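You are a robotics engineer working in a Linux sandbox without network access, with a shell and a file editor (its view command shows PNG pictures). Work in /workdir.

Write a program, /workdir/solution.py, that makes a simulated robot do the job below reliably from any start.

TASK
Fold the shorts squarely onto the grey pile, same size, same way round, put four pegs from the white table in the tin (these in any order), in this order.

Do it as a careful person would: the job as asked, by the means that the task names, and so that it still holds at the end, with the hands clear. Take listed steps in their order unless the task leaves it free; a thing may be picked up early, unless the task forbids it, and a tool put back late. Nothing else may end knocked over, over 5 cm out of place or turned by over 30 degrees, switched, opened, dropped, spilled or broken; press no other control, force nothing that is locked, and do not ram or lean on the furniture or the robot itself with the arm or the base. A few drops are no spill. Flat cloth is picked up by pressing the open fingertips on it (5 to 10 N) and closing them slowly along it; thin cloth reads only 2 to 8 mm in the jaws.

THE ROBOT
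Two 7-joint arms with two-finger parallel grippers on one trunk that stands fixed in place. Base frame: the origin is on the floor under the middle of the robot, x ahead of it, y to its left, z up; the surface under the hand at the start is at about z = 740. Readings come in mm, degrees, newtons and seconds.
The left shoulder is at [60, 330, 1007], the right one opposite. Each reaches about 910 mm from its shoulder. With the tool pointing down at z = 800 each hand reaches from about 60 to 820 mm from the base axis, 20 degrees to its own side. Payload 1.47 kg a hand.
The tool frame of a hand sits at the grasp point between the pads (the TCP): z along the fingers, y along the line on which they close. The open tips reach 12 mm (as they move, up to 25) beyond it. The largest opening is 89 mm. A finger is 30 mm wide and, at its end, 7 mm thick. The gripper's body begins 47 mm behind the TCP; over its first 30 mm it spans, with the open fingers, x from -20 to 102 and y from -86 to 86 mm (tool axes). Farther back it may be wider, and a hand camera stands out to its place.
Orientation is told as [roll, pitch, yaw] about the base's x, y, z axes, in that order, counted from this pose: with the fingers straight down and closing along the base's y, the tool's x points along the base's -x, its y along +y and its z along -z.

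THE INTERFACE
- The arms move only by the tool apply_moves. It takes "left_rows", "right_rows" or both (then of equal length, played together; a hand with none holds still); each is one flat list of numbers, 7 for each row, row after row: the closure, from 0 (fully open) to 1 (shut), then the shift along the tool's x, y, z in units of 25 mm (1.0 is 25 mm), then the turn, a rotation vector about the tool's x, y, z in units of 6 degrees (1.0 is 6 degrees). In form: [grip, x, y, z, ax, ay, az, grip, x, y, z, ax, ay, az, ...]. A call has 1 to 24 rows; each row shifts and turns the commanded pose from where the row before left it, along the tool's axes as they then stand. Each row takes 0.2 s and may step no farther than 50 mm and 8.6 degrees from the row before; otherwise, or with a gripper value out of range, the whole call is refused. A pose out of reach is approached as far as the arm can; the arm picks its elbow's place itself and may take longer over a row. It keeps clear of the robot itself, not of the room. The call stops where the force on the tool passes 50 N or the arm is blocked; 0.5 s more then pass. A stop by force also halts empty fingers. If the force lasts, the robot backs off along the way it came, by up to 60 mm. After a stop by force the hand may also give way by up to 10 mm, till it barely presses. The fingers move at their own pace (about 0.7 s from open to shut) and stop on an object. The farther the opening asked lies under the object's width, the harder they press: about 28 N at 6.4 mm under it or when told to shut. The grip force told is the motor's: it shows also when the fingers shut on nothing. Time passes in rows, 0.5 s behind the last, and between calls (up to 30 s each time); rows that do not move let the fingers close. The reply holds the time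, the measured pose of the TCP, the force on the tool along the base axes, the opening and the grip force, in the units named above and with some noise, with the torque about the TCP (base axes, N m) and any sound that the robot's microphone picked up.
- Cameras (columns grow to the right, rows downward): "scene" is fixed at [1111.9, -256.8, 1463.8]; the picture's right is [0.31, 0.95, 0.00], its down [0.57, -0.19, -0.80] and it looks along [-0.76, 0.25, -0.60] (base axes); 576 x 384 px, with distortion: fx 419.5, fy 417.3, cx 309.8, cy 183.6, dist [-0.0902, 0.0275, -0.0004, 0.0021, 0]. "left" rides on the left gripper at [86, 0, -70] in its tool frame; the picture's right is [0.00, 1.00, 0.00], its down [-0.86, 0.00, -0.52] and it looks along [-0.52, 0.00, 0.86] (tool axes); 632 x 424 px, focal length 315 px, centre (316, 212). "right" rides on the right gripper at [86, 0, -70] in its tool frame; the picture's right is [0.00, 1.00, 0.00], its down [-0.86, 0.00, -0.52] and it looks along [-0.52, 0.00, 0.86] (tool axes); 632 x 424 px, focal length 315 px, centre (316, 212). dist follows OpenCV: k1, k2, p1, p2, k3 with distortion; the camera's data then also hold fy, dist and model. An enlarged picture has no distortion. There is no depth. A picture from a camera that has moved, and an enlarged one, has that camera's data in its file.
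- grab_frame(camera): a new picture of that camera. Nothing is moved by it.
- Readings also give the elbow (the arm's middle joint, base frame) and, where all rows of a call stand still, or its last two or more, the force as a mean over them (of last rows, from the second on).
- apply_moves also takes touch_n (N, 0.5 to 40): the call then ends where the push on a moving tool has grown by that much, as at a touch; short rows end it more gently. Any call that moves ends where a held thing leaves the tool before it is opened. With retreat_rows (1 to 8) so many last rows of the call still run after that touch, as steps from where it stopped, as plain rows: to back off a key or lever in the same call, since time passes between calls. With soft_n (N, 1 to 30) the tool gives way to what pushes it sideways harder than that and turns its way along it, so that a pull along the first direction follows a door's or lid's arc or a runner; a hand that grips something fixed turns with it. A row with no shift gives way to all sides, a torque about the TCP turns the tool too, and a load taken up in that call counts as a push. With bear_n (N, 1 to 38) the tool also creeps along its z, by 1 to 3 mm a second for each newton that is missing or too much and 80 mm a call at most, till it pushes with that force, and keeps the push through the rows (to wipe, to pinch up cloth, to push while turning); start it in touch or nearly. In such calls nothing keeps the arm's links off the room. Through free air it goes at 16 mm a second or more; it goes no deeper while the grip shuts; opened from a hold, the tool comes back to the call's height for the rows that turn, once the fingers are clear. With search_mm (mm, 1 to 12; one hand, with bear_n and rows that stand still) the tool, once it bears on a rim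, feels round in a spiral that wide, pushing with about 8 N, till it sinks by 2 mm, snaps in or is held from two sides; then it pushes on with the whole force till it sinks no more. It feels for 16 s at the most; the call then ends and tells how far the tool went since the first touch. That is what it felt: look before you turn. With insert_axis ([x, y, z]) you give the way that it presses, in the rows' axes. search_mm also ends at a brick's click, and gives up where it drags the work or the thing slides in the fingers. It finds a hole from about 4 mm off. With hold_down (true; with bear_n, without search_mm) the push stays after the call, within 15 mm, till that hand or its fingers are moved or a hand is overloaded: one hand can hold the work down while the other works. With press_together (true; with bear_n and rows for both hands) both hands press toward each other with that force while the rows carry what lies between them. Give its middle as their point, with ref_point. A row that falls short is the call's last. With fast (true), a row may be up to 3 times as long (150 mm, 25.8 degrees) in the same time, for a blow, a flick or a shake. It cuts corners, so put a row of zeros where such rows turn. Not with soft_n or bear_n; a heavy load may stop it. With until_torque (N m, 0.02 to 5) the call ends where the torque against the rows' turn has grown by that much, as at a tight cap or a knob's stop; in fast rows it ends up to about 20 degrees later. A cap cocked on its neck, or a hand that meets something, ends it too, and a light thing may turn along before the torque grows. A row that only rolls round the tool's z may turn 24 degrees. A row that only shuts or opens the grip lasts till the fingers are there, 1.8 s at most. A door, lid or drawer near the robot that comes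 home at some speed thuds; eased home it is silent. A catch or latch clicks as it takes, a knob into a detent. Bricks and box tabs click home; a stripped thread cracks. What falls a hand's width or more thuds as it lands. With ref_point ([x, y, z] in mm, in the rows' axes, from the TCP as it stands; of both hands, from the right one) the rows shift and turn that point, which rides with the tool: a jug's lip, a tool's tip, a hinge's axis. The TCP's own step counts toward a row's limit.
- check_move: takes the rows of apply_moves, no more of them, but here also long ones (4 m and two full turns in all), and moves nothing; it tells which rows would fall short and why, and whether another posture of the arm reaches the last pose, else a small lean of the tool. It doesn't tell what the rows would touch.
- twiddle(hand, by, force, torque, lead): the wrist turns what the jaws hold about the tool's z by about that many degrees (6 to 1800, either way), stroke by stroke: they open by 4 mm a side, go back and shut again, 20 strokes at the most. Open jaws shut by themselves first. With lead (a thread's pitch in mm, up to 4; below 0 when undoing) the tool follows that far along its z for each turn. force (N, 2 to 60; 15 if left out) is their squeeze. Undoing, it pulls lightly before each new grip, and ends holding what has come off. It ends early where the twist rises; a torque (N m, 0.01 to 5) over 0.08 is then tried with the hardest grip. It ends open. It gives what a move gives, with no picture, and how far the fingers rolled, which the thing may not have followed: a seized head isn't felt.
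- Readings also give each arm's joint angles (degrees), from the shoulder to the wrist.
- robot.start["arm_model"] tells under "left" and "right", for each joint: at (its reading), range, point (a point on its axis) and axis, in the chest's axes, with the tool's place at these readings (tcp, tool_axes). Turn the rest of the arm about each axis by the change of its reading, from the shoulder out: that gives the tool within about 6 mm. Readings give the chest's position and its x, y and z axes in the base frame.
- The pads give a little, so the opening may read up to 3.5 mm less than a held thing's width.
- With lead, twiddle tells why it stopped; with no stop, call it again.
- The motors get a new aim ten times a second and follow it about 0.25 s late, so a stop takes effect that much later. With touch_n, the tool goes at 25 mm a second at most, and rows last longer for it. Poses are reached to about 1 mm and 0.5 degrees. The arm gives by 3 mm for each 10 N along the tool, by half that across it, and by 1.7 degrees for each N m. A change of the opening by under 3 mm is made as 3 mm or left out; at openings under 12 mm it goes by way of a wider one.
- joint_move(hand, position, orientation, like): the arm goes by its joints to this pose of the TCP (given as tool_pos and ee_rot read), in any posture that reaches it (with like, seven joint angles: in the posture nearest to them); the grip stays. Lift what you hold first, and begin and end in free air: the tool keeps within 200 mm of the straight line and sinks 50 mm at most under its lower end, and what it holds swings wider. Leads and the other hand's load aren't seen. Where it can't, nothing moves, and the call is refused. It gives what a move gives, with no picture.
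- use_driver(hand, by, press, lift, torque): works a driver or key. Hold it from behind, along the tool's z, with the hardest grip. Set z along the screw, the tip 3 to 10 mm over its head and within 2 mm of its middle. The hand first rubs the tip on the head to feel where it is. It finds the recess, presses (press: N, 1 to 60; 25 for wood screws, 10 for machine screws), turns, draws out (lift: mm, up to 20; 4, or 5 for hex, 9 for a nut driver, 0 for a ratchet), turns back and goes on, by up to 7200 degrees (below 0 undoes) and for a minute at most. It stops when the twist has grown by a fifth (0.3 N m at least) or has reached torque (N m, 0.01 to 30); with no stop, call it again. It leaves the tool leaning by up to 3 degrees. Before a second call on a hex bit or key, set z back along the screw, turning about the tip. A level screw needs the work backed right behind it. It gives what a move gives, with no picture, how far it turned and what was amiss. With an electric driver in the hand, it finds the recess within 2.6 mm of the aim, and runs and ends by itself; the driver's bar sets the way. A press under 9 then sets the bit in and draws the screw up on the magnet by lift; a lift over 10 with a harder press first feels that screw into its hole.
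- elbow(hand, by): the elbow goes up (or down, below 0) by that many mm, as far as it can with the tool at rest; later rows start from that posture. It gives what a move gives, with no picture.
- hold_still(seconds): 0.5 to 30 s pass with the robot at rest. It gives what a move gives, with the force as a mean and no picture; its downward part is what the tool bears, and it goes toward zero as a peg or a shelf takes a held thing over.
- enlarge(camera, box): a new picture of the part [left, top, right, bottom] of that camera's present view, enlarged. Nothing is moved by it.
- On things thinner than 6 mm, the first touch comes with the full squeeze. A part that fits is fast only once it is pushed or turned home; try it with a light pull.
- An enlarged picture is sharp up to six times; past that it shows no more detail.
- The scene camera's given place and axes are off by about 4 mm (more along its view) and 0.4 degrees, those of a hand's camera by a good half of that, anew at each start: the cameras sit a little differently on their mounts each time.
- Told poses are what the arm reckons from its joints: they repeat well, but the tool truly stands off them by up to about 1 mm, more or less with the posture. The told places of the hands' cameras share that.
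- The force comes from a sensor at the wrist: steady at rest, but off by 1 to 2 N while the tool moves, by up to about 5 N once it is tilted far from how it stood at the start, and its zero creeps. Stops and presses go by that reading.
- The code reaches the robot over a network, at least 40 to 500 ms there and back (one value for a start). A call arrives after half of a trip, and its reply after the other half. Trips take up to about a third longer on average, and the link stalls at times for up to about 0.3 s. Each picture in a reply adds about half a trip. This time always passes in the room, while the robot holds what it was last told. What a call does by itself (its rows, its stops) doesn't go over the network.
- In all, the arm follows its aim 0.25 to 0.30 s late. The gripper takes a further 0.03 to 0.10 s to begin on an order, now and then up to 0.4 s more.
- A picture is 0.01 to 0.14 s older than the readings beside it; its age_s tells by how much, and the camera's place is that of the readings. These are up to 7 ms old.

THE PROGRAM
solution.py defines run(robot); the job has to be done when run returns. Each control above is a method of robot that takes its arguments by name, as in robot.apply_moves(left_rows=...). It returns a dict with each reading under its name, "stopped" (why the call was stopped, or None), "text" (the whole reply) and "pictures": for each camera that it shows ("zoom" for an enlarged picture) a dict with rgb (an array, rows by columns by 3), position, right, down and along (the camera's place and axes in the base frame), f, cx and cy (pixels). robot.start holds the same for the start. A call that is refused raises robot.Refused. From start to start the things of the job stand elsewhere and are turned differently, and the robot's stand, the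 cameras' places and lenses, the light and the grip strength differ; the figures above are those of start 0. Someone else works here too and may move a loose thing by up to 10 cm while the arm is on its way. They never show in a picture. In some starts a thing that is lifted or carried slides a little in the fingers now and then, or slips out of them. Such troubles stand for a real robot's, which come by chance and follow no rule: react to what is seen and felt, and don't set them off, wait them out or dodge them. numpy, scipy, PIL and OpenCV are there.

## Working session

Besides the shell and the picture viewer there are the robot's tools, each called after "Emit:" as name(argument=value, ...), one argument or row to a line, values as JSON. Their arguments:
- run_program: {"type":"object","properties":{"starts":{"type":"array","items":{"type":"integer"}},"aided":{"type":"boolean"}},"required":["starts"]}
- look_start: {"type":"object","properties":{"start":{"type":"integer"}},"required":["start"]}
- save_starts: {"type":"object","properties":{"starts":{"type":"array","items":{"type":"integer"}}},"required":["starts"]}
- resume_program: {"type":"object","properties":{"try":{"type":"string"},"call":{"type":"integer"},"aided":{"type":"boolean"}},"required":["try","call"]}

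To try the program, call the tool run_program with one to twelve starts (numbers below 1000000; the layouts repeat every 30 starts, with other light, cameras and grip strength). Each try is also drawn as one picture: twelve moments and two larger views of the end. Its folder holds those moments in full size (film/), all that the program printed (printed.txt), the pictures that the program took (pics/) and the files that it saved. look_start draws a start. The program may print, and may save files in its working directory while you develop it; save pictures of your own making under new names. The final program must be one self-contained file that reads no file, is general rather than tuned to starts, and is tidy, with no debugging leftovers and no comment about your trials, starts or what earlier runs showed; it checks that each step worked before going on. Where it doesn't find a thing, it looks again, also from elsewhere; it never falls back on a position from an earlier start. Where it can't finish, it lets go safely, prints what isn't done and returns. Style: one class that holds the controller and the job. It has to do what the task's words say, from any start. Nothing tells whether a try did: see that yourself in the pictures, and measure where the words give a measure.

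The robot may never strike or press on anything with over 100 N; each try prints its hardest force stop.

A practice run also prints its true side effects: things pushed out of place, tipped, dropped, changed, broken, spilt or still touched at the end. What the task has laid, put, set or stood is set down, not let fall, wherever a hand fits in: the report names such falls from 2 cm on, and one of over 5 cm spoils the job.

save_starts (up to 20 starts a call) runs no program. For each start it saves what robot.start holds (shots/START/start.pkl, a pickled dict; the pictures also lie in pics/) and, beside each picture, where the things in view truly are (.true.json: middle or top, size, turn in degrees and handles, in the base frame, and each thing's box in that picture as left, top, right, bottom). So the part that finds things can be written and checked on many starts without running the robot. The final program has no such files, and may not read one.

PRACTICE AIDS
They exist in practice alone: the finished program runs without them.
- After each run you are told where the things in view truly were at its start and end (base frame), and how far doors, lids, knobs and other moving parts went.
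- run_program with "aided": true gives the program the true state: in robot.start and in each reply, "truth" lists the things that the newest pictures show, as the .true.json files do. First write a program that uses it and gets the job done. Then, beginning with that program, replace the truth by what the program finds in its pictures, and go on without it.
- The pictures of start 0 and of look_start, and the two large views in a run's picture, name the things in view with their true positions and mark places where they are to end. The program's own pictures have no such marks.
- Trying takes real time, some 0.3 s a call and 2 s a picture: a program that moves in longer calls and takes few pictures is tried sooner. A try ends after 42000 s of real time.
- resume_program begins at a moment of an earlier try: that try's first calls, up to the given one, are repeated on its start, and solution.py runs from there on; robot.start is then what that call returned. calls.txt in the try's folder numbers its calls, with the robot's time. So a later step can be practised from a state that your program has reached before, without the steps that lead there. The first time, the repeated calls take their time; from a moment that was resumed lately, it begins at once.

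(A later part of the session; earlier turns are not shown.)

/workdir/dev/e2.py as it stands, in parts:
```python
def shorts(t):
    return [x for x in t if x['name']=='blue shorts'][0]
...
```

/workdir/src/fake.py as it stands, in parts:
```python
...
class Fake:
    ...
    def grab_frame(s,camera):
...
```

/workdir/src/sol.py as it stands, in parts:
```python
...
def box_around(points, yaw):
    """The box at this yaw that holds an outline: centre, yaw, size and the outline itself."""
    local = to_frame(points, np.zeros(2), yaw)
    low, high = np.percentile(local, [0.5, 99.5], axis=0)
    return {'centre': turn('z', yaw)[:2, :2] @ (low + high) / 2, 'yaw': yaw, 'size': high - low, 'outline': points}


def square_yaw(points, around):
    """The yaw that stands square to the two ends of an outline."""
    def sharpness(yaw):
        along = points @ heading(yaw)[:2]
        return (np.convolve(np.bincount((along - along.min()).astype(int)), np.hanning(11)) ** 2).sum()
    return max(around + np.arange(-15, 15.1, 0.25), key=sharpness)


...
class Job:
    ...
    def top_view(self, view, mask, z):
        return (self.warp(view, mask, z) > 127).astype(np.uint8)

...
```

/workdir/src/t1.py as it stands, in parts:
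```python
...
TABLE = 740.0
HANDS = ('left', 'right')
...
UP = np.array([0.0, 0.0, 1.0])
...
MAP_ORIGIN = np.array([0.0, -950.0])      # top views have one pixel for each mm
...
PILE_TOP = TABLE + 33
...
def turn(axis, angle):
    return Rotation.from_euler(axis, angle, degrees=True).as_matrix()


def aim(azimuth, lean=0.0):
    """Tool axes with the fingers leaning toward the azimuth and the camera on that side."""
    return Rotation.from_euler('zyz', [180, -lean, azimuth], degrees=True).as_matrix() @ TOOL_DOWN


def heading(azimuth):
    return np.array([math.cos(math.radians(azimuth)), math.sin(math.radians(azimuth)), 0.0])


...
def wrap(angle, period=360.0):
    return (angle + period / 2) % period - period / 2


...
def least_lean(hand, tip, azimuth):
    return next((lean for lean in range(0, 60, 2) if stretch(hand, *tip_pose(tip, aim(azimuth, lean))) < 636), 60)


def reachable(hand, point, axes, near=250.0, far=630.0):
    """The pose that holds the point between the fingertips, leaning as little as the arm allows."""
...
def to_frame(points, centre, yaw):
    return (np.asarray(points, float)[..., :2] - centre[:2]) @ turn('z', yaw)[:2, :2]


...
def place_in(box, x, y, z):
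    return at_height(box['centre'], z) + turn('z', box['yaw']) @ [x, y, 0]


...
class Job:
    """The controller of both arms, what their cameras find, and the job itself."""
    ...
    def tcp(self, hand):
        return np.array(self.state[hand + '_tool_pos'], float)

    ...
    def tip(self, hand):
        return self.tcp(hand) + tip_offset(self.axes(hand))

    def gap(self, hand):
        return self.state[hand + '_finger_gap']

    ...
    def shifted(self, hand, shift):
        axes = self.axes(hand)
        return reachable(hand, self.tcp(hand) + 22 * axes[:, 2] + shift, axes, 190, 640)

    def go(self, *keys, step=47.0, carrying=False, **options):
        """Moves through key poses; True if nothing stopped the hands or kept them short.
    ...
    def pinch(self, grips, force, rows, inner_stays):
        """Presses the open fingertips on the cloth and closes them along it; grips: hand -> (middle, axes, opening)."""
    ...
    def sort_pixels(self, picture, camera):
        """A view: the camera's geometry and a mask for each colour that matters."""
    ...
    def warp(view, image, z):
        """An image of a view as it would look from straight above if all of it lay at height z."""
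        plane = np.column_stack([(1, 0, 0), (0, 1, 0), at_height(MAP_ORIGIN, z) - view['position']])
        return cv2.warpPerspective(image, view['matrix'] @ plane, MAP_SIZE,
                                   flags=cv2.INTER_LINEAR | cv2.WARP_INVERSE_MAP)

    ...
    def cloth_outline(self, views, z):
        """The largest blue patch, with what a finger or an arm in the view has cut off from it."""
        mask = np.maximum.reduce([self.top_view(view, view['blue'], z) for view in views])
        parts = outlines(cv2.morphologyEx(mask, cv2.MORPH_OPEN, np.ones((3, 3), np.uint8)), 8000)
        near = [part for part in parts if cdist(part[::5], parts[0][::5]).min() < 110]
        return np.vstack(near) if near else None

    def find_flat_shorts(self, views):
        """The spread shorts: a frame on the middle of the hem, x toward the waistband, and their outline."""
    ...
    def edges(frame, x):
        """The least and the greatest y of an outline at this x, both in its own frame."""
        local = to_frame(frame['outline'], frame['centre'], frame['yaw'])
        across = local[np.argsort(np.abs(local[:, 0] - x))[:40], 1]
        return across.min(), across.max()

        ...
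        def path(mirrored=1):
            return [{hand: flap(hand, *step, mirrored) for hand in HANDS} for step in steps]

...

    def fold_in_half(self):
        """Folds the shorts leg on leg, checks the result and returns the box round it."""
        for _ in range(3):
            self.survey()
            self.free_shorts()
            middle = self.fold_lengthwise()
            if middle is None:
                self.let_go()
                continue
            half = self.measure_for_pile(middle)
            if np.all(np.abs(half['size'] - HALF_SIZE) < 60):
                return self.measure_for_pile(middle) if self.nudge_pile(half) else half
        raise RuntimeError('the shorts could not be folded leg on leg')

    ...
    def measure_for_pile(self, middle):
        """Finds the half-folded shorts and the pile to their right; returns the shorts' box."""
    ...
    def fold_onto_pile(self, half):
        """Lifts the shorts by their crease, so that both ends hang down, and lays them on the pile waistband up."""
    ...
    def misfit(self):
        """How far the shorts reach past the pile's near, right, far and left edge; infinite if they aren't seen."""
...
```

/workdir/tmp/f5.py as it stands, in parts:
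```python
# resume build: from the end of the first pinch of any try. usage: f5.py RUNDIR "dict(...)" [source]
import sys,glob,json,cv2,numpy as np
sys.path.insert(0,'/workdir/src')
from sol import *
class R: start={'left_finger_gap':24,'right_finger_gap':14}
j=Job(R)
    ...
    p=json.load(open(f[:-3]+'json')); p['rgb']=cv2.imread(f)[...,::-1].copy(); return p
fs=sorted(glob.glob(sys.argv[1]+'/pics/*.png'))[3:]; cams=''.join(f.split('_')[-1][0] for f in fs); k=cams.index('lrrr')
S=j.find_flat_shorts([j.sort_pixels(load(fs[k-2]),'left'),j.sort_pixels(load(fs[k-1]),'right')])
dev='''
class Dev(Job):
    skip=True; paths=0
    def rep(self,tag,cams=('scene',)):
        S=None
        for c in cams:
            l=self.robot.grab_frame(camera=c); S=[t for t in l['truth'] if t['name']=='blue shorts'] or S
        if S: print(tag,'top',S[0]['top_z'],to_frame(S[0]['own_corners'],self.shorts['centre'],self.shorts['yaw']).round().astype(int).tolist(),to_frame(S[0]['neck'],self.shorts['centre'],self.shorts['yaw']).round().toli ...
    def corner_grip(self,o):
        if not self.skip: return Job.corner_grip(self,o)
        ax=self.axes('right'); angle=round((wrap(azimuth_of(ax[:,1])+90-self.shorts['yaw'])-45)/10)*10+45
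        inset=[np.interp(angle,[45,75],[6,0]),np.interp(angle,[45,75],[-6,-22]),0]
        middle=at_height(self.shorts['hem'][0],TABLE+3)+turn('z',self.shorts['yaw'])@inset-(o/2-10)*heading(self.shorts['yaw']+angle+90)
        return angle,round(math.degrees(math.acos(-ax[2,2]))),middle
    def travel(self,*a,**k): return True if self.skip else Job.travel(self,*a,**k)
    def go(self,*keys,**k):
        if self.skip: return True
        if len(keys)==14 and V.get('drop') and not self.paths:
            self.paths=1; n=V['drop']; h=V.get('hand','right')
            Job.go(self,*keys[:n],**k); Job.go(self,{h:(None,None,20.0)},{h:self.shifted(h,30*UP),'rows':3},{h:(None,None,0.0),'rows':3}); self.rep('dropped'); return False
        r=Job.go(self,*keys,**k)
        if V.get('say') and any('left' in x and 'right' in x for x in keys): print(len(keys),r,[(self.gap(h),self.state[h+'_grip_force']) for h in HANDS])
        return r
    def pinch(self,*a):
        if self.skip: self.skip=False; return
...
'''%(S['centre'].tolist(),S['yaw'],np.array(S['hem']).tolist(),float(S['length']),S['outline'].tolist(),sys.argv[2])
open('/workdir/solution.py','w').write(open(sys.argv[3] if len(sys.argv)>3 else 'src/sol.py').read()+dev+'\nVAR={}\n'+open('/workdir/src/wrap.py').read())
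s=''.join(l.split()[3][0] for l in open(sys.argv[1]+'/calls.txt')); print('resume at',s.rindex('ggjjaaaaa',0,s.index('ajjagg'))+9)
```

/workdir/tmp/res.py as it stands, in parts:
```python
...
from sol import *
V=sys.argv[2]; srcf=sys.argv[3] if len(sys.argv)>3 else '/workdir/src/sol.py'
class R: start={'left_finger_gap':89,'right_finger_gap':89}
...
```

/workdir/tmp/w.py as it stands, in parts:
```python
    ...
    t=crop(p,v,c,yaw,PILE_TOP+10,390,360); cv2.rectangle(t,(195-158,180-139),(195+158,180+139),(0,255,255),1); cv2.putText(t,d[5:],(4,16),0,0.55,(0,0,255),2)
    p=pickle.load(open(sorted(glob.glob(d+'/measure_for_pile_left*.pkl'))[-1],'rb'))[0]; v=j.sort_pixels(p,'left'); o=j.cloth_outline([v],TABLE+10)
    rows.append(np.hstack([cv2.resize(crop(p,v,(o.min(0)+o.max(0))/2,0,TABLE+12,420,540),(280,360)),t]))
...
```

View /workdir/tmp/a.png

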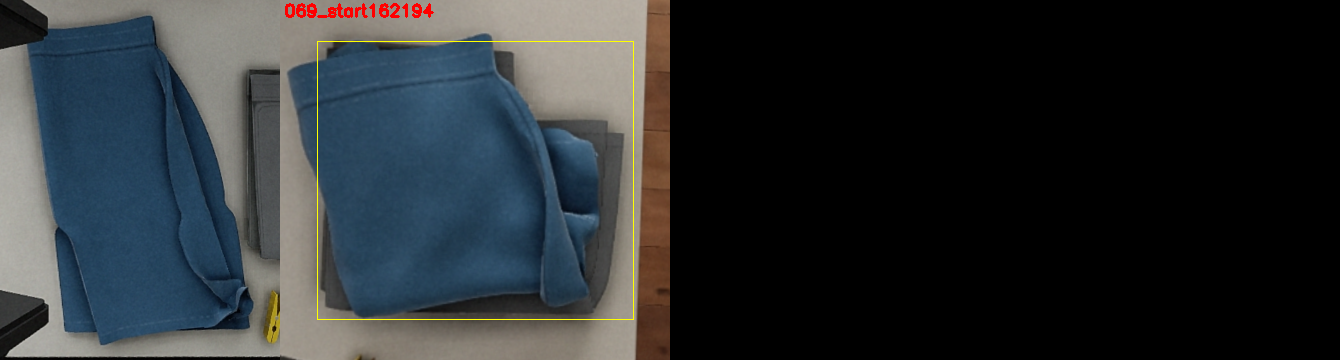

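```bash
cd /workdir; cp src/sol.py solution.py; for f in runs/*/log.txt; do g=$(grep -E '\] (fold_onto_pile|.*take_crease>pinch[>a-z]*) ' $f | grep -E '\| l .*\| r ' | sed -E 's/.*t=[0-9.]+ ([^|]*)\| l .*gap=([0-9.]+).*\| r .*gap=([0-9.]+).*/\2,\3\1/' | cut -c1-30 | grep -vE '^(7[0-9]|8[0-9])\.' | tr '\n' ';'); [ -n "$g" ] && echo "$(dirname $f | cut -c6-) $g"; done | cut -c1-120 | tail -60
```

```text
015_start29 21.6,23.2stopped in row 7 (lef;0.0,7.6 ;37.6,39.6stopped in row 5 (lef;22.0,21.6stopped in row 4 (lef;0.0,8.
015_start9 11.6,11.2 ;10.8,11.2 ;10.8,11.2 ;10.8,10.8 ;8.4,10.8 ;32.0,32.4 ;
017_start123 11.5,11.2 ;11.2,10.4 ;10.9,10.4 ;10.9,10.4 ;10.4,10.4 ;32.0,32.3 ;
017_start14 10.8,10.8 ;10.1,10.3 ;9.6,10.3 ;9.1,10.1 ;9.1,10.1 ;31.7,31.7 ;
017_start2 10.5,10.1 ;9.4,9.4 ;9.1,9.4 ;7.3,9.4 ;7.3,9.4 ;31.8,31.8 ;
017_start20 9.2,12.8 ;8.8,10.0 ;8.8,10.0 ;8.8,10.0 ;8.8,10.0 ;32.0,31.5 ;
017_start22 11.2,10.6 ;10.6,9.6 ;10.6,9.6 ;9.6,9.6 ;9.2,9.6 ;31.7,32.3 ;
017_start27 13.9,12.5 ;11.3,8.7 ;11.3,8.7 ;11.3,8.7 ;11.3,8.7 ;31.6,31.9 ;
017_start29 11.6,12.0 ;9.6,12.0 ;9.2,12.0 ;8.0,11.2 ;8.0,10.8 ;32.0,32.0 ;
017_start33 10.8,9.7 ;10.4,9.2 ;10.4,8.8 ;10.4,9.2 ;10.4,9.2 ;32.1,31.6 ;
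017_start4 10.4,12.8 ;10.4,12.4 ;10.0,12.4 ;10.0,12.4 ;9.6,12.4 ;32.0,32.0 ;
017_start62 12.8,8.0 ;10.9,6.7 ;9.6,6.7 ;9.3,6.7 ;9.3,6.7 ;31.7,31.7 ;
017_start92 10.3,10.3 ;9.9,8.5 ;9.7,8.5 ;9.7,8.5 ;9.7,8.5 ;32.0,31.5 ;
017_start93 11.5,10.7 ;10.5,8.4 ;10.5,8.4 ;10.5,8.4 ;10.1,8.4 ;31.9,31.5 ;
018_start14 12.0,11.3 ;11.5,10.3 ;11.3,10.3 ;10.8,10.1 ;10.3,10.1 ;31.9,32.4 ;
018_start17 9.9,11.2 ;9.7,11.2 ;7.7,10.8 ;7.7,10.3 ;7.7,10.8 ;31.9,31.9 ;
018_start20 10.0,9.5 ;8.8,9.2 ;8.8,9.2 ;8.8,9.2 ;8.5,9.2 ;32.0,31.5 ;
018_start21 11.5,8.8 ;10.3,7.9 ;10.0,7.9 ;9.6,7.9 ;10.0,7.9 ;31.9,32.4 ;
018_start22 11.9,9.2 ;11.6,8.9 ;10.6,8.9 ;10.6,8.2 ;10.6,8.9 ;32.3,32.0 ;
018_start23 11.5,11.5 ;10.4,11.2 ;9.5,11.2 ;7.6,11.2 ;8.1,11.2 ;31.9,31.6 ;
018_start24 11.6,10.5 ;8.5,9.9 ;8.5,9.5 ;8.5,9.5 ;8.5,9.5 ;32.3,32.0 ;
018_start27 11.6,12.8 ;10.7,10.4 ;10.7,10.4 ;10.7,10.4 ;10.4,10.4 ;31.6,32.5 ;
018_start33 12.0,11.6 ;10.8,10.8 ;10.4,10.8 ;10.4,8.4 ;10.4,8.8 ;32.1,31.6 ;
018_start62 54.1,44.8stopped in row 4 (lef;9.3,9.3 ;8.0,8.3 ;8.0,8.3 ;7.7,8.3 ;7.7,8.3 ;32.3,32.3 ;
018_start8 10.9,7.9 ;9.2,7.6 ;8.9,7.6 ;8.9,7.6 ;8.9,7.6 ;32.0,31.7 ;
018_start92 10.8,8.5 ;10.3,7.6 ;9.9,7.6 ;9.9,7.6 ;9.7,7.6 ;31.5,31.5 ;
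020_start0 10.8,10.0 ;10.0,9.6 ;10.0,9.2 ;10.0,8.8 ;10.0,8.4 ;
020_start1 11.5,10.5 ;11.1,10.1 ;8.4,10.1 ;8.0,9.7 ;8.0,10.1 ;
020_start11 9.2,10.0 ;8.4,8.9 ;6.8,8.4 ;6.8,8.1 ;6.8,8.1 ;
020_start12 10.0,11.2 ;9.2,11.2 ;9.2,11.2 ;8.8,10.8 ;8.5,10.8 ;
020_start13 10.9,8.0 ;9.9,7.7 ;9.3,7.0 ;9.3,7.0 ;9.3,7.7 ;
020_start14 12.7,9.6 ;10.8,8.4 ;10.3,8.4 ;10.3,8.4 ;10.1,8.4 ;
020_start16 10.1,8.7 ;8.0,8.4 ;7.6,8.0 ;7.6,8.0 ;7.6,8.0 ;
020_start24 29.2,37.7stopped in row 6 (rig;8.5,11.2 ;8.2,9.9 ;8.2,9.9 ;8.2,9.9 ;8.2,9.9 ;
020_start33 10.8,10.8 ;10.4,10.4 ;10.4,10.4 ;9.9,10.4 ;9.2,10.4 ;
020_start4 10.0,7.6 ;8.8,7.2 ;8.4,7.2 ;8.4,7.2 ;8.4,7.2 ;
020_start5 14.0,8.9 ;10.8,7.6 ;10.0,7.6 ;9.7,7.6 ;9.2,7.6 ;
020_start9 12.4,12.4 ;11.6,7.2 ;11.2,7.2 ;10.8,7.2 ;7.2,7.2 ;
023_start25 11.2,9.7 ;11.2,8.4 ;10.8,8.0 ;10.4,4.1 ;10.4,4.1 ;
025_start115 12.0,10.0 ;10.8,9.6 ;10.8,9.6 ;10.8,9.6 ;8.8,9.6 ;
025_start25 9.7,9.7 ;8.8,9.7 ;8.4,9.7 ;8.4,9.7 ;8.4,9.7 ;
025_start55 10.5,7.2 ;9.2,6.5 ;8.5,5.2 ;8.5,5.2 ;8.5,4.8 ;
025_start85 10.0,8.8 ;8.4,8.4 ;8.0,8.0 ;8.0,8.0 ;8.0,8.4 ;
026_start115 9.2,10.0 ;8.8,9.6 ;8.4,9.2 ;8.4,6.5 ;7.2,6.5 ;
026_start145 9.5,7.6 ;9.1,7.6 ;9.1,7.6 ;8.7,7.6 ;8.4,7.6 ;
026_start25 9.2,10.4 ;8.4,9.2 ;8.8,9.2 ;8.8,9.2 ;6.0,8.4 ;
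026_start55 7.5,7.5 ;7.2,7.2 ;6.8,6.8 ;6.8,6.8 ;6.5,6.8 ;
026_start85 7.2,10.4 ;6.8,10.0 ;6.8,10.0 ;6.4,10.0 ;6.0,9.6 ;
036_start748481 11.2,10.8 ;10.0,9.6 ;9.2,9.6 ;8.8,9.2 ;8.8,9.2 ;8.8,8.8 ;8.8,8.8 ;8.8,8.8 ;8.8,8.8 ;
044_start290578 8.2,11.6 ;7.9,10.9 ;7.9,11.2 ;7.9,11.2 ;7.9,11.2 ;
045_start119067 11.6,9.6 ;10.4,9.6 ;10.0,9.6 ;9.6,9.6 ;9.6,9.6 ;
046_start748481 8.4,8.0 ;8.0,7.2 ;7.2,7.2 ;7.2,7.2 ;7.2,7.2 ;
047_start931032 9.2,8.1 ;8.5,7.8 ;8.5,7.8 ;8.1,7.8 ;8.5,7.8 ;
048_start748481 11.2,10.8 ;10.8,8.4 ;9.6,8.4 ;8.4,8.4 ;8.4,8.4 ;
049_start748481 10.8,8.4 ;10.4,8.4 ;7.6,8.4 ;7.2,8.0 ;7.2,8.0 ;
051_start723655 9.9,8.1 ;9.6,8.1 ;9.3,7.5 ;8.7,7.5 ;8.7,7.5 ;8.7,7.5 ;8.7,7.5 ;8.7,7.5 ;8.4,7.5 ;
052_start723655 10.7,8.1 ;9.9,8.1 ;9.6,7.5 ;9.6,7.5 ;9.6,7.5 ;9.3,7.5 ;8.7,7.5 ;8.7,7.5 ;8.7,7.5 ;
053_start723655 9.6,8.4 ;9.3,8.4 ;8.7,8.1 ;8.7,8.1 ;8.7,8.1 ;
062_start589193 9.9,8.7 ;9.3,8.1 ;9.3,7.2 ;9.3,7.2 ;9.3,7.2 ;
069_start162194 8.7,8.1 ;7.5,3.6 ;7.5,3.6 ;7.5,3.6 ;7.2,3.6 ;
```

```bash
cd /workdir && cat > tmp/h.py <<'EOF'
# resume build: repair of the first fold. usage: h.py RUNDIR "dict(...)" [source]
import sys,glob,json,cv2,numpy as np
sys.path.insert(0,'/workdir/src')
from sol import *
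V=sys.argv[2]; srcf=sys.argv[3] if len(sys.argv)>3 else '/workdir/src/sol.py'
class R: start={'left_finger_gap':89,'right_finger_gap':89}
j=Job(R)
def load(f):
    p=json.load(open(f[:-3]+'json')); p['rgb']=cv2.imread(f)[...,::-1].copy(); return p
fs=sorted(glob.glob(sys.argv[1]+'/pics/*.png'))[3:]; cams=''.join(f.split('_')[-1][0] for f in fs); k=cams.index('lrrr') if 'lrrr' in cams else None
if len(sys.argv)>4: k=int(sys.argv[4])
S=j.find_flat_shorts([j.sort_pixels(load(fs[k-2]),'left'),j.sort_pixels(load(fs[k-1]),'right')])
dev='''
class Dev(Job):
    def rep(self,tag,cams=('scene',)):
        S=None
        for c in cams:
            l=self.robot.grab_frame(camera=c); S=[t for t in l['truth'] if t['name']=='blue shorts'] or S
        if S: print(tag,'top',S[0]['top_z'],to_frame(S[0]['own_corners'],self.shorts['centre'],self.shorts['yaw']).round().astype(int).tolist(),to_frame(S[0]['neck'],self.shorts['centre'],self.shorts['yaw']).round().tolist(),[self.gap(h) for h in HANDS])
    def run(self):
        self.opening={h:24.0 for h in HANDS}
        self.shorts={'centre':np.array(%r),'yaw':%r}
        middle=place_in(self.shorts,240,V.get('draw',0)-150,0); half=self.measure_for_pile(middle); self.rep('before')
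        self.hang_out(half); half=self.measure_for_pile(middle); self.rep('after'); print(half['size'],half['yaw'])
        if V.get('full'):
            self.fold_onto_pile(half); print(self.misfit().round()); self.rep('end')
V=%s
'''%(S['centre'].tolist(),S['yaw'],V)
open('/workdir/solution.py','w').write(open(srcf).read()+dev+'\nVAR={}\n'+open('/workdir/src/wrap.py').read())
s=''.join(l.split()[3][0] for l in open(sys.argv[1]+'/calls.txt')); print('resume at',s.index('ajjagg')+4)
EOF
cp src/sol.py src/t1.py; python - <<'EOF'
s=open('/workdir/src/t1.py').read()
s=s.replace('''    def fold_in_half(self):
''','''    def hang_out(self, half):
        drop, opening = V.get('drop', 75), V.get('opening', 66.0)
        x, yaw = half['size'][0] / 2 - drop, half['yaw']
        right, left = self.edges(half, x)
        spots = {'left': place_in(half, x, left - 20, TABLE + 6), 'right': place_in(half, x, right + 36, TABLE + 6)}
        print(spots)
        side = {'left': -90, 'right': 90}
        leans = {hand: max(least_lean(hand, spots[hand], yaw + side[hand]), 10) for hand in HANDS}
        axes = {'left': aim(yaw - 90, leans['left']), 'right': aim(yaw - 90, -leans['right'])}
        self.pinch({hand: (spots[hand], axes[hand], opening) for hand in HANDS}, 10, 10, False)
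        self.rep('pinched')
        tips = {hand: self.tip(hand) for hand in HANDS}
        hang = half['size'][0] - drop - opening / 2 + 5

        def at(back, rise, tilt=0.0):
            return {hand: reachable(hand, tips[hand] - back * heading(yaw) + (rise + (hand == 'right') * tilt) * UP,
                                    aim(yaw - 90, 10 if hand == 'left' else -10)) for hand in HANDS}

        tilt = V.get('tilt', 25)
        self.go(at(15, 30), at(hang / 2, hang / 2 + 20, tilt / 2), at(hang - 10, hang + 40, tilt), {'rows': 5}, step=30, carrying=True)
        self.rep('hung')
        self.go(at(hang - 20, hang + 5, tilt), at(hang - 70, hang - 40, tilt), step=20, carrying=True)
        self.rep('touched')
        self.go(at(hang / 2 - 30, hang / 2, tilt / 2), at(10, 40), at(-5, 8), step=25, carrying=True)
        self.rep('laid')
        self.go({**{hand: (self.tcp(hand) - 4 * UP, None, opening) for hand in HANDS}, 'rows': 5},
                {hand: self.shifted(hand, 130 * UP) for hand in HANDS})

    def fold_in_half(self):
''')
open('/workdir/src/t1.py','w').write(s)
EOF
python tmp/h.py runs/065_start162194 "dict()" src/t1.py
cat > tmp/hv.py <<'EOF'
import sys,glob,pickle,cv2,numpy as np
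sys.path.insert(0,'/workdir/src')
from sol import *
class R: start={'left_finger_gap':89,'right_finger_gap':89}
j=Job(R)
def crop(p,v,c,yaw,z,w,h):
    im=j.warp(v,p['rgb'],z); Rm=turn('z',yaw)[:2,:2]
    A=Rm@np.array([[0,-1],[-1,0.]]); b=c-MAP_ORIGIN-A@[w/2,h/2]
    return cv2.warpAffine(im,np.c_[A,b],(w,h),flags=cv2.INTER_LINEAR|cv2.WARP_INVERSE_MAP)[...,::-1].copy()
num=lambda f:int(f.split('_')[-1][:-4])
rows=[]
for d in (sorted(sum((glob.glob(f'runs/{a}_*') for a in sys.argv[1:]),[])) or [sorted(glob.glob('runs/*'))[-1]]):
    t=[]
    for f in sorted(glob.glob(d+'/*.pkl'),key=num):
        p=pickle.load(open(f,'rb'))[0]; n=f.split('/')[-1]
        if n.startswith('measure_for_pile_left'):
            v=j.sort_pixels(p,'left'); o=j.cloth_outline([v],TABLE+10); t.append(cv2.resize(crop(p,v,(o.min(0)+o.max(0))/2,0,TABLE+12,450,560),(308,384)))
        elif n.startswith('rep_scene'): t.append(p['rgb'][:,100:500,::-1])
        elif n.startswith('misfit_right'):
            v=j.sort_pixels(p,'right'); o=j.cloth_outline([v],PILE_TOP+10); t.append(crop(p,v,(o.min(0)+o.max(0))/2,0,PILE_TOP+10,400,384))
    t=[cv2.copyMakeBorder(x,0,0,0,400-x.shape[1],0) for x in t]
    while len(t)%5: t.append(t[0]*0)
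    rows+=[np.hstack(t[i:i+5]) for i in range(0,len(t),5)]
cv2.imwrite('tmp/a.png',np.vstack(rows))
EOF
```

```text
resume at 37
```

Emit:
resume_program(
  try="065_start162194",
  call=37,
  aided=true,
)

```text
start 162194: the program ran to its end; ended at 132 s after 25 calls; force stops 0; side effects: none; picture: runs/070_start162194/film.png
truly, at the start (base frame, mm): blue shorts middle [463.0, 70.0, 742.0], its own corners (two of the hem, then the upper outer ends) [[225.0, 388.0, 745.0], [225.0, -248.0, 745.0], [705.0, -128.0, 746.0], [704.0, 265.0, 750.0]], the middle of its top edge [705.0, 70.0, 742.0], 100% lying open; peg middle [247.0, -280.0, 748.0], turned -13.0 degrees; peg tin top [460.0, 427.0, 744.0], turned -90.0 degrees; peg middle [211.0, 457.0, 748.0], turned 98.0 degrees; peg middle [239.0, -461.0, 748.0], turned 45.0 degrees; peg middle [293.0, 405.0, 748.0], turned -178.0 degrees; tin middle [460.0, 427.0, 763.0], turned -90.0 degrees; folded grey shorts middle [477.0, -402.0, 764.0], turned -88.0 degrees; folded grey shorts middle [482.0, -395.0, 748.0], turned -91.0 degrees
truly, at the end (base frame, mm): blue shorts middle [493.0, -46.0, 750.0], its own corners (two of the hem, then the upper outer ends) [[271.0, -148.0, 751.0], [297.0, -245.0, 747.0], [653.0, -109.0, 741.0], [684.0, -78.0, 750.0]], the middle of its top edge [664.0, 51.0, 742.0], 48% lying open; peg middle [247.0, -280.0, 748.0], turned -13.0 degrees; peg tin top [463.0, 456.0, 744.0], turned -90.0 degrees; peg middle [211.0, 457.0, 748.0], turned 98.0 degrees; peg middle [239.0, -461.0, 748.0], turned 45.0 degrees; peg middle [293.0, 409.0, 748.0], turned 175.0 degrees; folded grey shorts middle [477.0, -402.0, 764.0], turned -88.0 degrees; folded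 grey shorts middle [482.0, -395.0, 748.0], turned -91.0 degrees
truly, parts that move: kitchen scale tare button slides from 0 (shut) to 2 (open) mm: -0 at the start, -0 to -0 on the way, -0 at the end
before top 774.0 [[4, -203], [-5, -318], [469, -196], [453, -166]] [469.0, 3.0] [88.8, 88.5]
{'left': array([626.19246745,  70.08843523, 746.        ]), 'right': array([ 627.95246656, -110.9209745 ,  746.        ])}
pinched top 777.0 [[22, -198], [10, -314], [441, -200], [427, -167]] [444.0, -3.0] [9.3, 9.6]
hung top 1199.0 [[-23, -212], [-26, -268], [52, -203], [54, -171]] [59.0, -9.0] [8.1, 6.9]
touched top 1123.0 [[18, -233], [33, -304], [106, -204], [132, -163]] [116.0, -9.0] [8.1, 5.1]
laid top 780.0 [[37, -223], [63, -320], [418, -190], [449, -159]] [427.0, -25.0] [8.4, 6.0]
after top 785.0 [[37, -223], [63, -320], [419, -185], [451, -154]] [431.0, -25.0] [88.5, 88.8]
[426.07005467 335.05583655] 2.8070834320824476
```

```bash
cd /workdir; d=$(ls -d runs/* | tail -1); echo $d; grep -v '^      T' $d/log.txt | grep hang_out | cut -c1-220 | head -24; python tmp/hv.py
```

```text
runs/070_start162194
[7] hang_out>pinch t=93.3  | l [626,69,781] f=[0,0,0] gap=66.0 q=[4,40,23,92,-6,46,-64] | r [628,-111,781] f=[0,0,0] gap=65.1 q=[12,36,9,96,6,46,104]
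[8] hang_out>pinch t=94.6  | l [627,71,750] f=[0,0,0] gap=66.0 q=[5,43,21,92,-8,43,-63] | r [627,-111,750] f=[0,0,0] gap=65.1 q=[12,39,9,96,6,42,103]
[9] hang_out>pinch t=96.2  | l [628,68,739] f=[0,1,6] gap=66.9 q=[6,44,21,92,-8,42,-62] | r [629,-108,738] f=[-1,-1,6] gap=65.7 q=[12,40,8,96,6,41,103]
[10] hang_out>pinch t=101.1  | l [628,64,745] f=[0,-2,11] gap=9.3 q=[6,44,21,92,-8,42,-63] | r [631,-107,743] f=[0,1,10] gap=9.6 q=[12,40,9,96,6,41,103]
[11] hang_out>rep pic scene
[12] hang_out t=107.2  | l [263,69,1152] f=[0,-10,1] gap=8.1 q=[6,-35,25,110,23,96,-59] | r [265,-115,1173] f=[0,10,-4] gap=6.9 q=[17,-35,14,109,17,100,121]
[13] hang_out t=108.4  | l [263,69,1152] f=[0,-10,1] gap=8.1 q=[6,-35,25,110,23,96,-59] | r [265,-115,1173] f=[0,10,-4] gap=6.9 q=[17,-35,14,109,17,100,121]
[14] hang_out>rep pic scene
[15] hang_out t=110.9  | l [321,72,1077] f=[1,-14,2] gap=8.1 q=[4,-30,27,121,22,82,-63] | r [325,-120,1100] f=[0,15,-3] gap=5.1 q=[15,-31,13,120,16,86,115]
[16] hang_out>rep pic scene
[17] hang_out t=116.2  | l [632,75,750] f=[-1,-14,6] gap=8.4 q=[3,44,23,92,-9,43,-64] | r [637,-118,755] f=[-1,14,8] gap=6.0 q=[10,39,10,95,6,43,102]
[18] hang_out>rep pic scene
[19] hang_out t=122.5  | l [634,86,874] f=[0,0,0] gap=65.7 q=[1,34,25,86,-6,59,-64] | r [639,-129,878] f=[0,0,0] gap=65.7 q=[11,29,8,89,6,59,104]
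```

View /workdir/tmp/a.png

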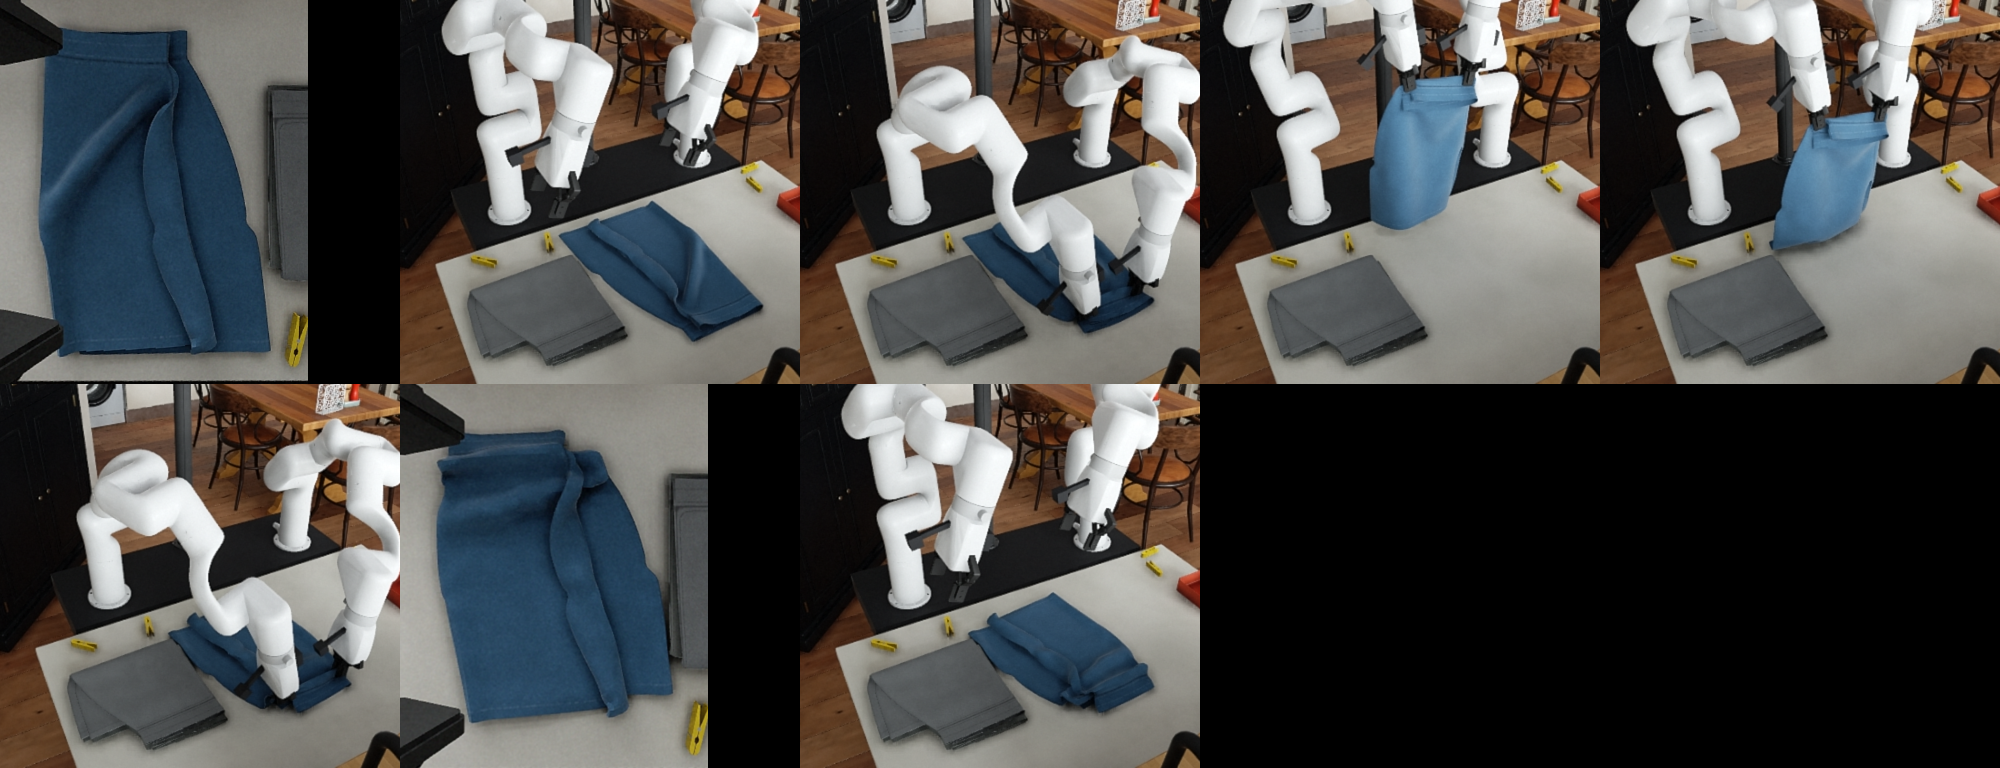

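```bash
cd /workdir && for f in runs/0{18,20,25,26,36,44,45,46,47,48,49,5*,6*}_*/log.txt; do a=$(grep -A1 'measure_for_pile pic left' $f | grep 'T shorts' | tail -1 | awk '{print $NF}'); b=$(grep -A1 'misfit pic right' $f | grep 'T shorts' | tail -1 | awk '{print $NF}'); [ -n "$a$b" ] && echo -n "$(dirname $f | cut -c6-):$a/$b  "; done; echo; python - <<'EOF'
import pickle,glob
p,T,_=pickle.load(open(sorted(glob.glob('/workdir/runs/069*/misfit_right*.pkl'))[-1],'rb'))
for t in T:
    if 'shorts' in t['name']: print(t)
EOF
cp src/sol.py src/t1.py; python - <<'EOF'
s=open('/workdir/src/t1.py').read()
s=s.replace('''    def fold_in_half(self):
''','''    def hang_out(self, half):
        yaw = half['yaw']
        for xs, h, begin, end in V['strokes']:
            def at(inset, z):
                key = {}
                for hand, x in zip(('right', 'left'), xs):
                    x = x - half['size'][0] / 2
                    spot = place_in(half, x, self.edges(half, x)[0] + inset, TABLE + z)
                    key[hand] = (*reachable(hand, spot + 3 * UP, aim(yaw - 90, V.get('lean', 0)), 190, 635), V.get('opening', 30.0))
                return key
            self.go(at(begin, 70), at(begin, 30))
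            self.go(at(begin, h), step=6, touch_n=V.get('touch', 5))
            self.go(at(end, h), step=15)
            self.rep('stroked')
            self.go(at(end, 130))

    def fold_in_half(self):
''')
open('/workdir/src/t1.py','w').write(s)
EOF
python tmp/h.py runs/065_start162194 "dict(strokes=[((70,280),9,170,0)])" src/t1.py
```

```text
018_start14:771.0/808.0  018_start17:766.0/807.0  018_start20:771.0/806.0  018_start21:776.0/811.0  018_start22:779.0/812.0  018_start23:766.0/809.0  018_start24:771.0/812.0  018_start27:773.0/818.0  018_start33:778.0/813.0  018_start62:768.0/816.0  018_start8:770.0/808.0  018_start92:774.0/812.0  020_start0:771.0/801.0  020_start1:770.0/800.0  020_start11:774.0/814.0  020_start12:766.0/800.0  020_start13:767.0/802.0  020_start14:774.0/806.0  020_start16:767.0/800.0  020_start24:771.0/798.0  020_start33:766.0/800.0  020_start4:775.0/806.0  020_start5:770.0/800.0  020_start9:769.0/803.0  025_start115:771.0/801.0  025_start25:768.0/809.0  025_start55:769.0/805.0  025_start85:766.0/805.0  026_start115:770.0/810.0  026_start145:768.0/810.0  026_start25:768.0/803.0  026_start55:767.0/802.0  026_start85:767.0/811.0  036_start748481:771.0/804.0  044_start290578:775.0/812.0  045_start119067:775.0/800.0  046_start748481:770.0/803.0  047_start931032:780.0/811.0  048_start748481:771.0/803.0  049_start748481:770.0/805.0  051_start723655:767.0/799.0  052_start723655:767.0/800.0  053_start723655:767.0/799.0  062_start589193:769.0/811.0  069_start162194:775.0/827.0  
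{'name': 'blue shorts', 'centre': [480.0, -359.0, 791.0], 'corners': [[340.0, -291.0, 786.0], [370.0, -511.0, 798.0], [618.0, -411.0, 785.0], [575.0, -211.0, 782.0]], 'top_z': 827.0, 'own_corners': [[472.0, -505.0, 773.0], [459.0, -312.0, 774.0], [538.0, -264.0, 774.0], [618.0, -406.0, 794.0]], 'lies_open': 0.26, 'neck': [576.0, -216.0, 791.0]}
{'name': 'folded grey shorts', 'centre': [477.0, -402.0, 764.0], 'size': [317.0, 278.0, 16.0], 'yaw': -88.0, 'tilt': 0, 'foot_top_z': [756.0, 772.0]}
{'name': 'folded grey shorts', 'centre': [482.0, -395.0, 748.0], 'size': [317.0, 278.0, 16.0], 'yaw': -91.0, 'tilt': 0, 'foot_top_z': [740.0, 756.0]}
resume at 37
```

Emit:
resume_program(
  try="065_start162194",
  call=37,
  aided=true,
)

```text
start 162194: the program ran to its end; ended at 110 s after 17 calls; force stops 0; side effects: none; picture: runs/071_start162194/film.png
truly, at the start (base frame, mm): blue shorts middle [463.0, 70.0, 742.0], its own corners (two of the hem, then the upper outer ends) [[225.0, 388.0, 745.0], [225.0, -248.0, 745.0], [705.0, -128.0, 746.0], [704.0, 265.0, 750.0]], the middle of its top edge [705.0, 70.0, 742.0], 100% lying open; peg middle [247.0, -280.0, 748.0], turned -13.0 degrees; peg tin top [460.0, 427.0, 744.0], turned -90.0 degrees; peg middle [211.0, 457.0, 748.0], turned 98.0 degrees; peg middle [239.0, -461.0, 748.0], turned 45.0 degrees; peg middle [293.0, 405.0, 748.0], turned -178.0 degrees; tin middle [460.0, 427.0, 763.0], turned -90.0 degrees; folded grey shorts middle [477.0, -402.0, 764.0], turned -88.0 degrees; folded grey shorts middle [482.0, -395.0, 748.0], turned -91.0 degrees
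truly, at the end (base frame, mm): blue shorts middle [464.0, -80.0, 746.0], its own corners (two of the hem, then the upper outer ends) [[245.0, -261.0, 747.0], [228.0, -245.0, 742.0], [704.0, -121.0, 743.0], [693.0, -160.0, 750.0]], the middle of its top edge [700.0, 33.0, 768.0], 52% lying open; peg middle [247.0, -280.0, 748.0], turned -13.0 degrees; peg tin top [463.0, 456.0, 744.0], turned -90.0 degrees; peg middle [211.0, 457.0, 748.0], turned 98.0 degrees; peg middle [239.0, -461.0, 748.0], turned 45.0 degrees; peg middle [293.0, 409.0, 748.0], turned 175.0 degrees; folded grey shorts middle [477.0, -402.0, 764.0], turned -88.0 degrees; folded grey shorts middle [482.0, -395.0, 748.0], turned -91.0 degrees
before top 774.0 [[4, -203], [-5, -318], [469, -196], [453, -166]] [469.0, 3.0] [88.8, 88.5]
stroked top 770.0 [[11, -337], [-6, -319], [470, -197], [463, -225]] [467.0, -33.0] [30.0, 30.0]
after top 768.0 [[11, -336], [-6, -319], [470, -197], [459, -236]] [467.0, -43.0] [88.8, 88.5]
[482.84430789 316.34260053] 0.4320834320824476
```

```bash
cd /workdir; d=$(ls -d runs/* | tail -1); echo $d; grep -v '^      T' $d/log.txt | grep hang_out | cut -c1-220 | head -24; python tmp/hv.py
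```

```text
runs/071_start162194
[7] hang_out t=93.3  | l [503,-29,770] f=[0,0,0] gap=30.0 q=[17,34,25,103,-19,47,-39] | r [293,-68,770] f=[0,0,0] gap=30.0 q=[25,-3,24,153,2,30,136]
[8] hang_out t=95.0  | l [504,-28,750] f=[0,0,0] gap=30.0 q=[18,36,24,103,-20,45,-37] | r [295,-67,749] f=[0,0,0] gap=30.0 q=[25,2,23,153,-2,25,139]
[9] hang_out t=98.2  | l [505,-197,750] f=[0,0,0] gap=30.0 q=[38,60,22,60,-21,63,-31] | r [296,-237,749] f=[0,0,0] gap=30.0 q=[14,-14,9,170,5,27,108]
[10] hang_out>rep pic scene
[11] hang_out t=100.9  | l [505,-198,868] f=[0,0,0] gap=30.0 q=[39,54,23,51,-19,78,-32] | r [296,-237,870] f=[0,0,0] gap=30.0 q=[16,-41,6,164,4,58,107]
```

View /workdir/tmp/a.png

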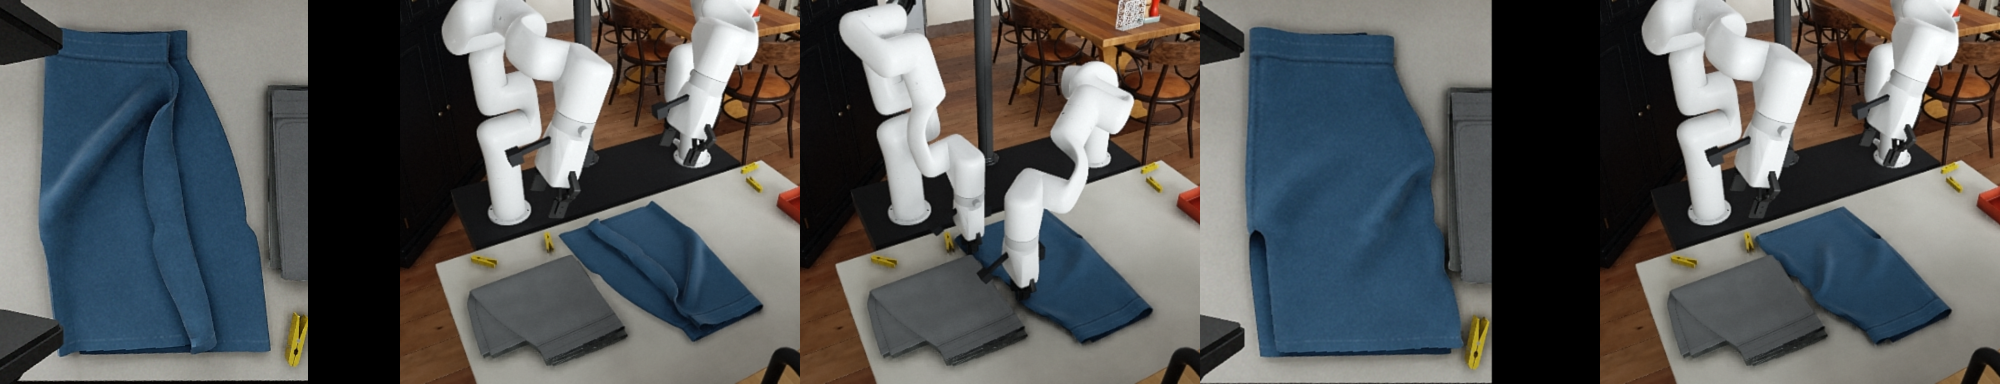

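```bash
cd /workdir && cat > tmp/r.py <<'EOF'
import sys,glob,json,cv2,pickle,os,numpy as np
sys.path.insert(0,'/workdir/src')
from sol import *
class R: start={'left_finger_gap':89,'right_finger_gap':89}
j=Job(R)
def load(f):
    p=json.load(open(f[:-3]+'json')); p['rgb']=cv2.imread(f)[...,::-1].copy(); return p
def crop(im,c,yaw,w,h):
    Rm=turn('z',yaw)[:2,:2]
    A=Rm@np.array([[0,-1],[-1,0.]]); b=c-MAP_ORIGIN-A@[w/2,h/2]
    return cv2.warpAffine(im,np.c_[A,b],(w,h),flags=cv2.INTER_LINEAR|cv2.WARP_INVERSE_MAP)
out=[]
for d in sorted(glob.glob('runs/0[2-6]*')):
    if os.path.exists(d+'/log.txt'):
        fl=sorted(glob.glob(d+'/measure_for_pile_left*.pkl'))
        if not fl or int(d[5:8]) not in (20,25,26,44,45,46,47,62,69): continue
        p=pickle.load(open(fl[0],'rb'))[0]
    else:
        fs=sorted(glob.glob(d+'/pics/*.png'))[3:]; cams=''.join(f.split('_')[-1][0] for f in fs)
        if 'lrrr' not in cams: continue
        p=load(fs[cams.index('lrrr')])
    v=j.sort_pixels(p,'left'); o=j.cloth_outline([v],TABLE+10)
    H=box_around(o,square_yaw(o,0)/2)
    out.append((d[5:].replace('start',''),p,H))
pickle.dump(out,open('tmp/halves.pkl','wb')); print(len(out))
EOF
python tmp/r.py; cat > tmp/r2.py <<'EOF'
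exec(open('/workdir/tmp/r.py').read().split('out=[]')[0])
res=[]
for n,p,H in pickle.load(open('tmp/halves.pkl','rb')):
    v=j.sort_pixels(p,'left')
    lev=cv2.GaussianBlur(j.warp(v,v['level'],TABLE+10),(0,0),1.2)
    sharp=np.abs(cv2.Laplacian(lev,cv2.CV_32F,ksize=1))
    inner=cv2.erode(cv2.morphologyEx(j.top_view(v,v['blue'],TABLE+10),cv2.MORPH_CLOSE,np.ones((15,15),np.uint8)),cv2.getStructuringElement(cv2.MORPH_ELLIPSE,(81,81)))
    gx,gy=np.gradient(lev); g=np.hypot(gx,gy)*inner
    G=crop(g,H['centre'],H['yaw'],400,540)
    rowmax=G[270-int(H['size'][0]/2)+55:270+int(H['size'][0]/2)-40].max(1)
    im=crop(j.warp(v,p['rgb'],TABLE+10),H['centre'],H['yaw'],400,540)[...,::-1].copy()
    im[G>0.035]=(0,0,255)
    res.append(((rowmax>0.035).mean(),np.median(rowmax),n,H['size'].round(),im))
res.sort(key=lambda r:-r[0])
print(' '.join(f'{r[2]}:{r[0]:.2f}/{r[1]:.3f}' for r in res))
t=[]
for r in res[:27]:
    im=cv2.resize(r[4],(222,300),interpolation=cv2.INTER_AREA); cv2.putText(im,f'{r[2]} {r[0]:.2f}',(2,14),0,0.5,(0,255,255),1); t.append(im)
cv2.imwrite('tmp/a.png',np.vstack([np.hstack(t[i:i+9]) for i in range(0,27,9)]))
EOF
python tmp/r2.py
```

```text
79
025_115:0.98/0.125 025_25:0.98/0.115 025_85:0.98/0.126 025_55:0.97/0.099 065_162194:0.95/0.151 065_524199:0.94/0.100 027_727625:0.86/0.067 044_290578:0.84/0.057 047_931032:0.83/0.084 065_731440:0.83/0.045 069_162194:0.83/0.139 055_856282:0.78/0.074 065_671722:0.77/0.126 020_4:0.76/0.048 050_200176:0.73/0.057 050_828061:0.71/0.065 035_290578:0.66/0.045 027_250773:0.64/0.040 035_748481:0.64/0.044 027_931032:0.62/0.042 020_14:0.59/0.038 027_954190:0.45/0.033 027_123750:0.43/0.032 055_513848:0.43/0.032 065_417982:0.41/0.029 050_142610:0.39/0.031 020_11:0.39/0.032 050_867122:0.37/0.030 046_748481:0.37/0.030 065_164595:0.36/0.031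 050_962689:0.34/0.028 027_378802:0.34/0.030 020_0:0.33/0.029 050_5301:0.33/0.026 055_361541:0.30/0.031 045_119067:0.29/0.027 065_872689:0.26/0.021 055_240458:0.23/0.015 065_672900:0.23/0.014 055_612343:0.21/0.017 035_15978:0.21/0.026 050_594084:0.21/0.020 035_649059:0.18/0.011 050_178013:0.17/0.011 026_85:0.17/0.017 020_9:0.15/0.013 035_232109:0.14/0.016 020_12:0.14/0.016 065_383929:0.14/0.018 026_115:0.12/0.017 035_119067:0.09/0.025 050_841575:0.09/0.012 035_974534:0.09/0.016 055_707453:0.09/0.015 062_589193:0.09/0.016 027_691776:0.08/0.018 020_5:0.08/0.015 050_723655:0.07/0.015 035_182047:0.07/0.014 065_14183:0.06/0.017 026_145:0.05/0.022 027_699188:0.05/0.014 054_747925:0.05/0.015 026_25:0.05/0.013 020_16:0.04/0.018 020_24:0.04/0.017 020_1:0.03/0.015 065_906293:0.02/0.012 054_777055:0.02/0.011 026_55:0.01/0.015 020_13:0.00/0.011 020_33:0.00/0.011 027_834467:0.00/0.012 027_873013:0.00/0.014 035_254306:0.00/0.015 035_625414:0.00/0.013 055_412547:0.00/0.014 055_754134:0.00/0.012 065_911950:0.00/0.010
```

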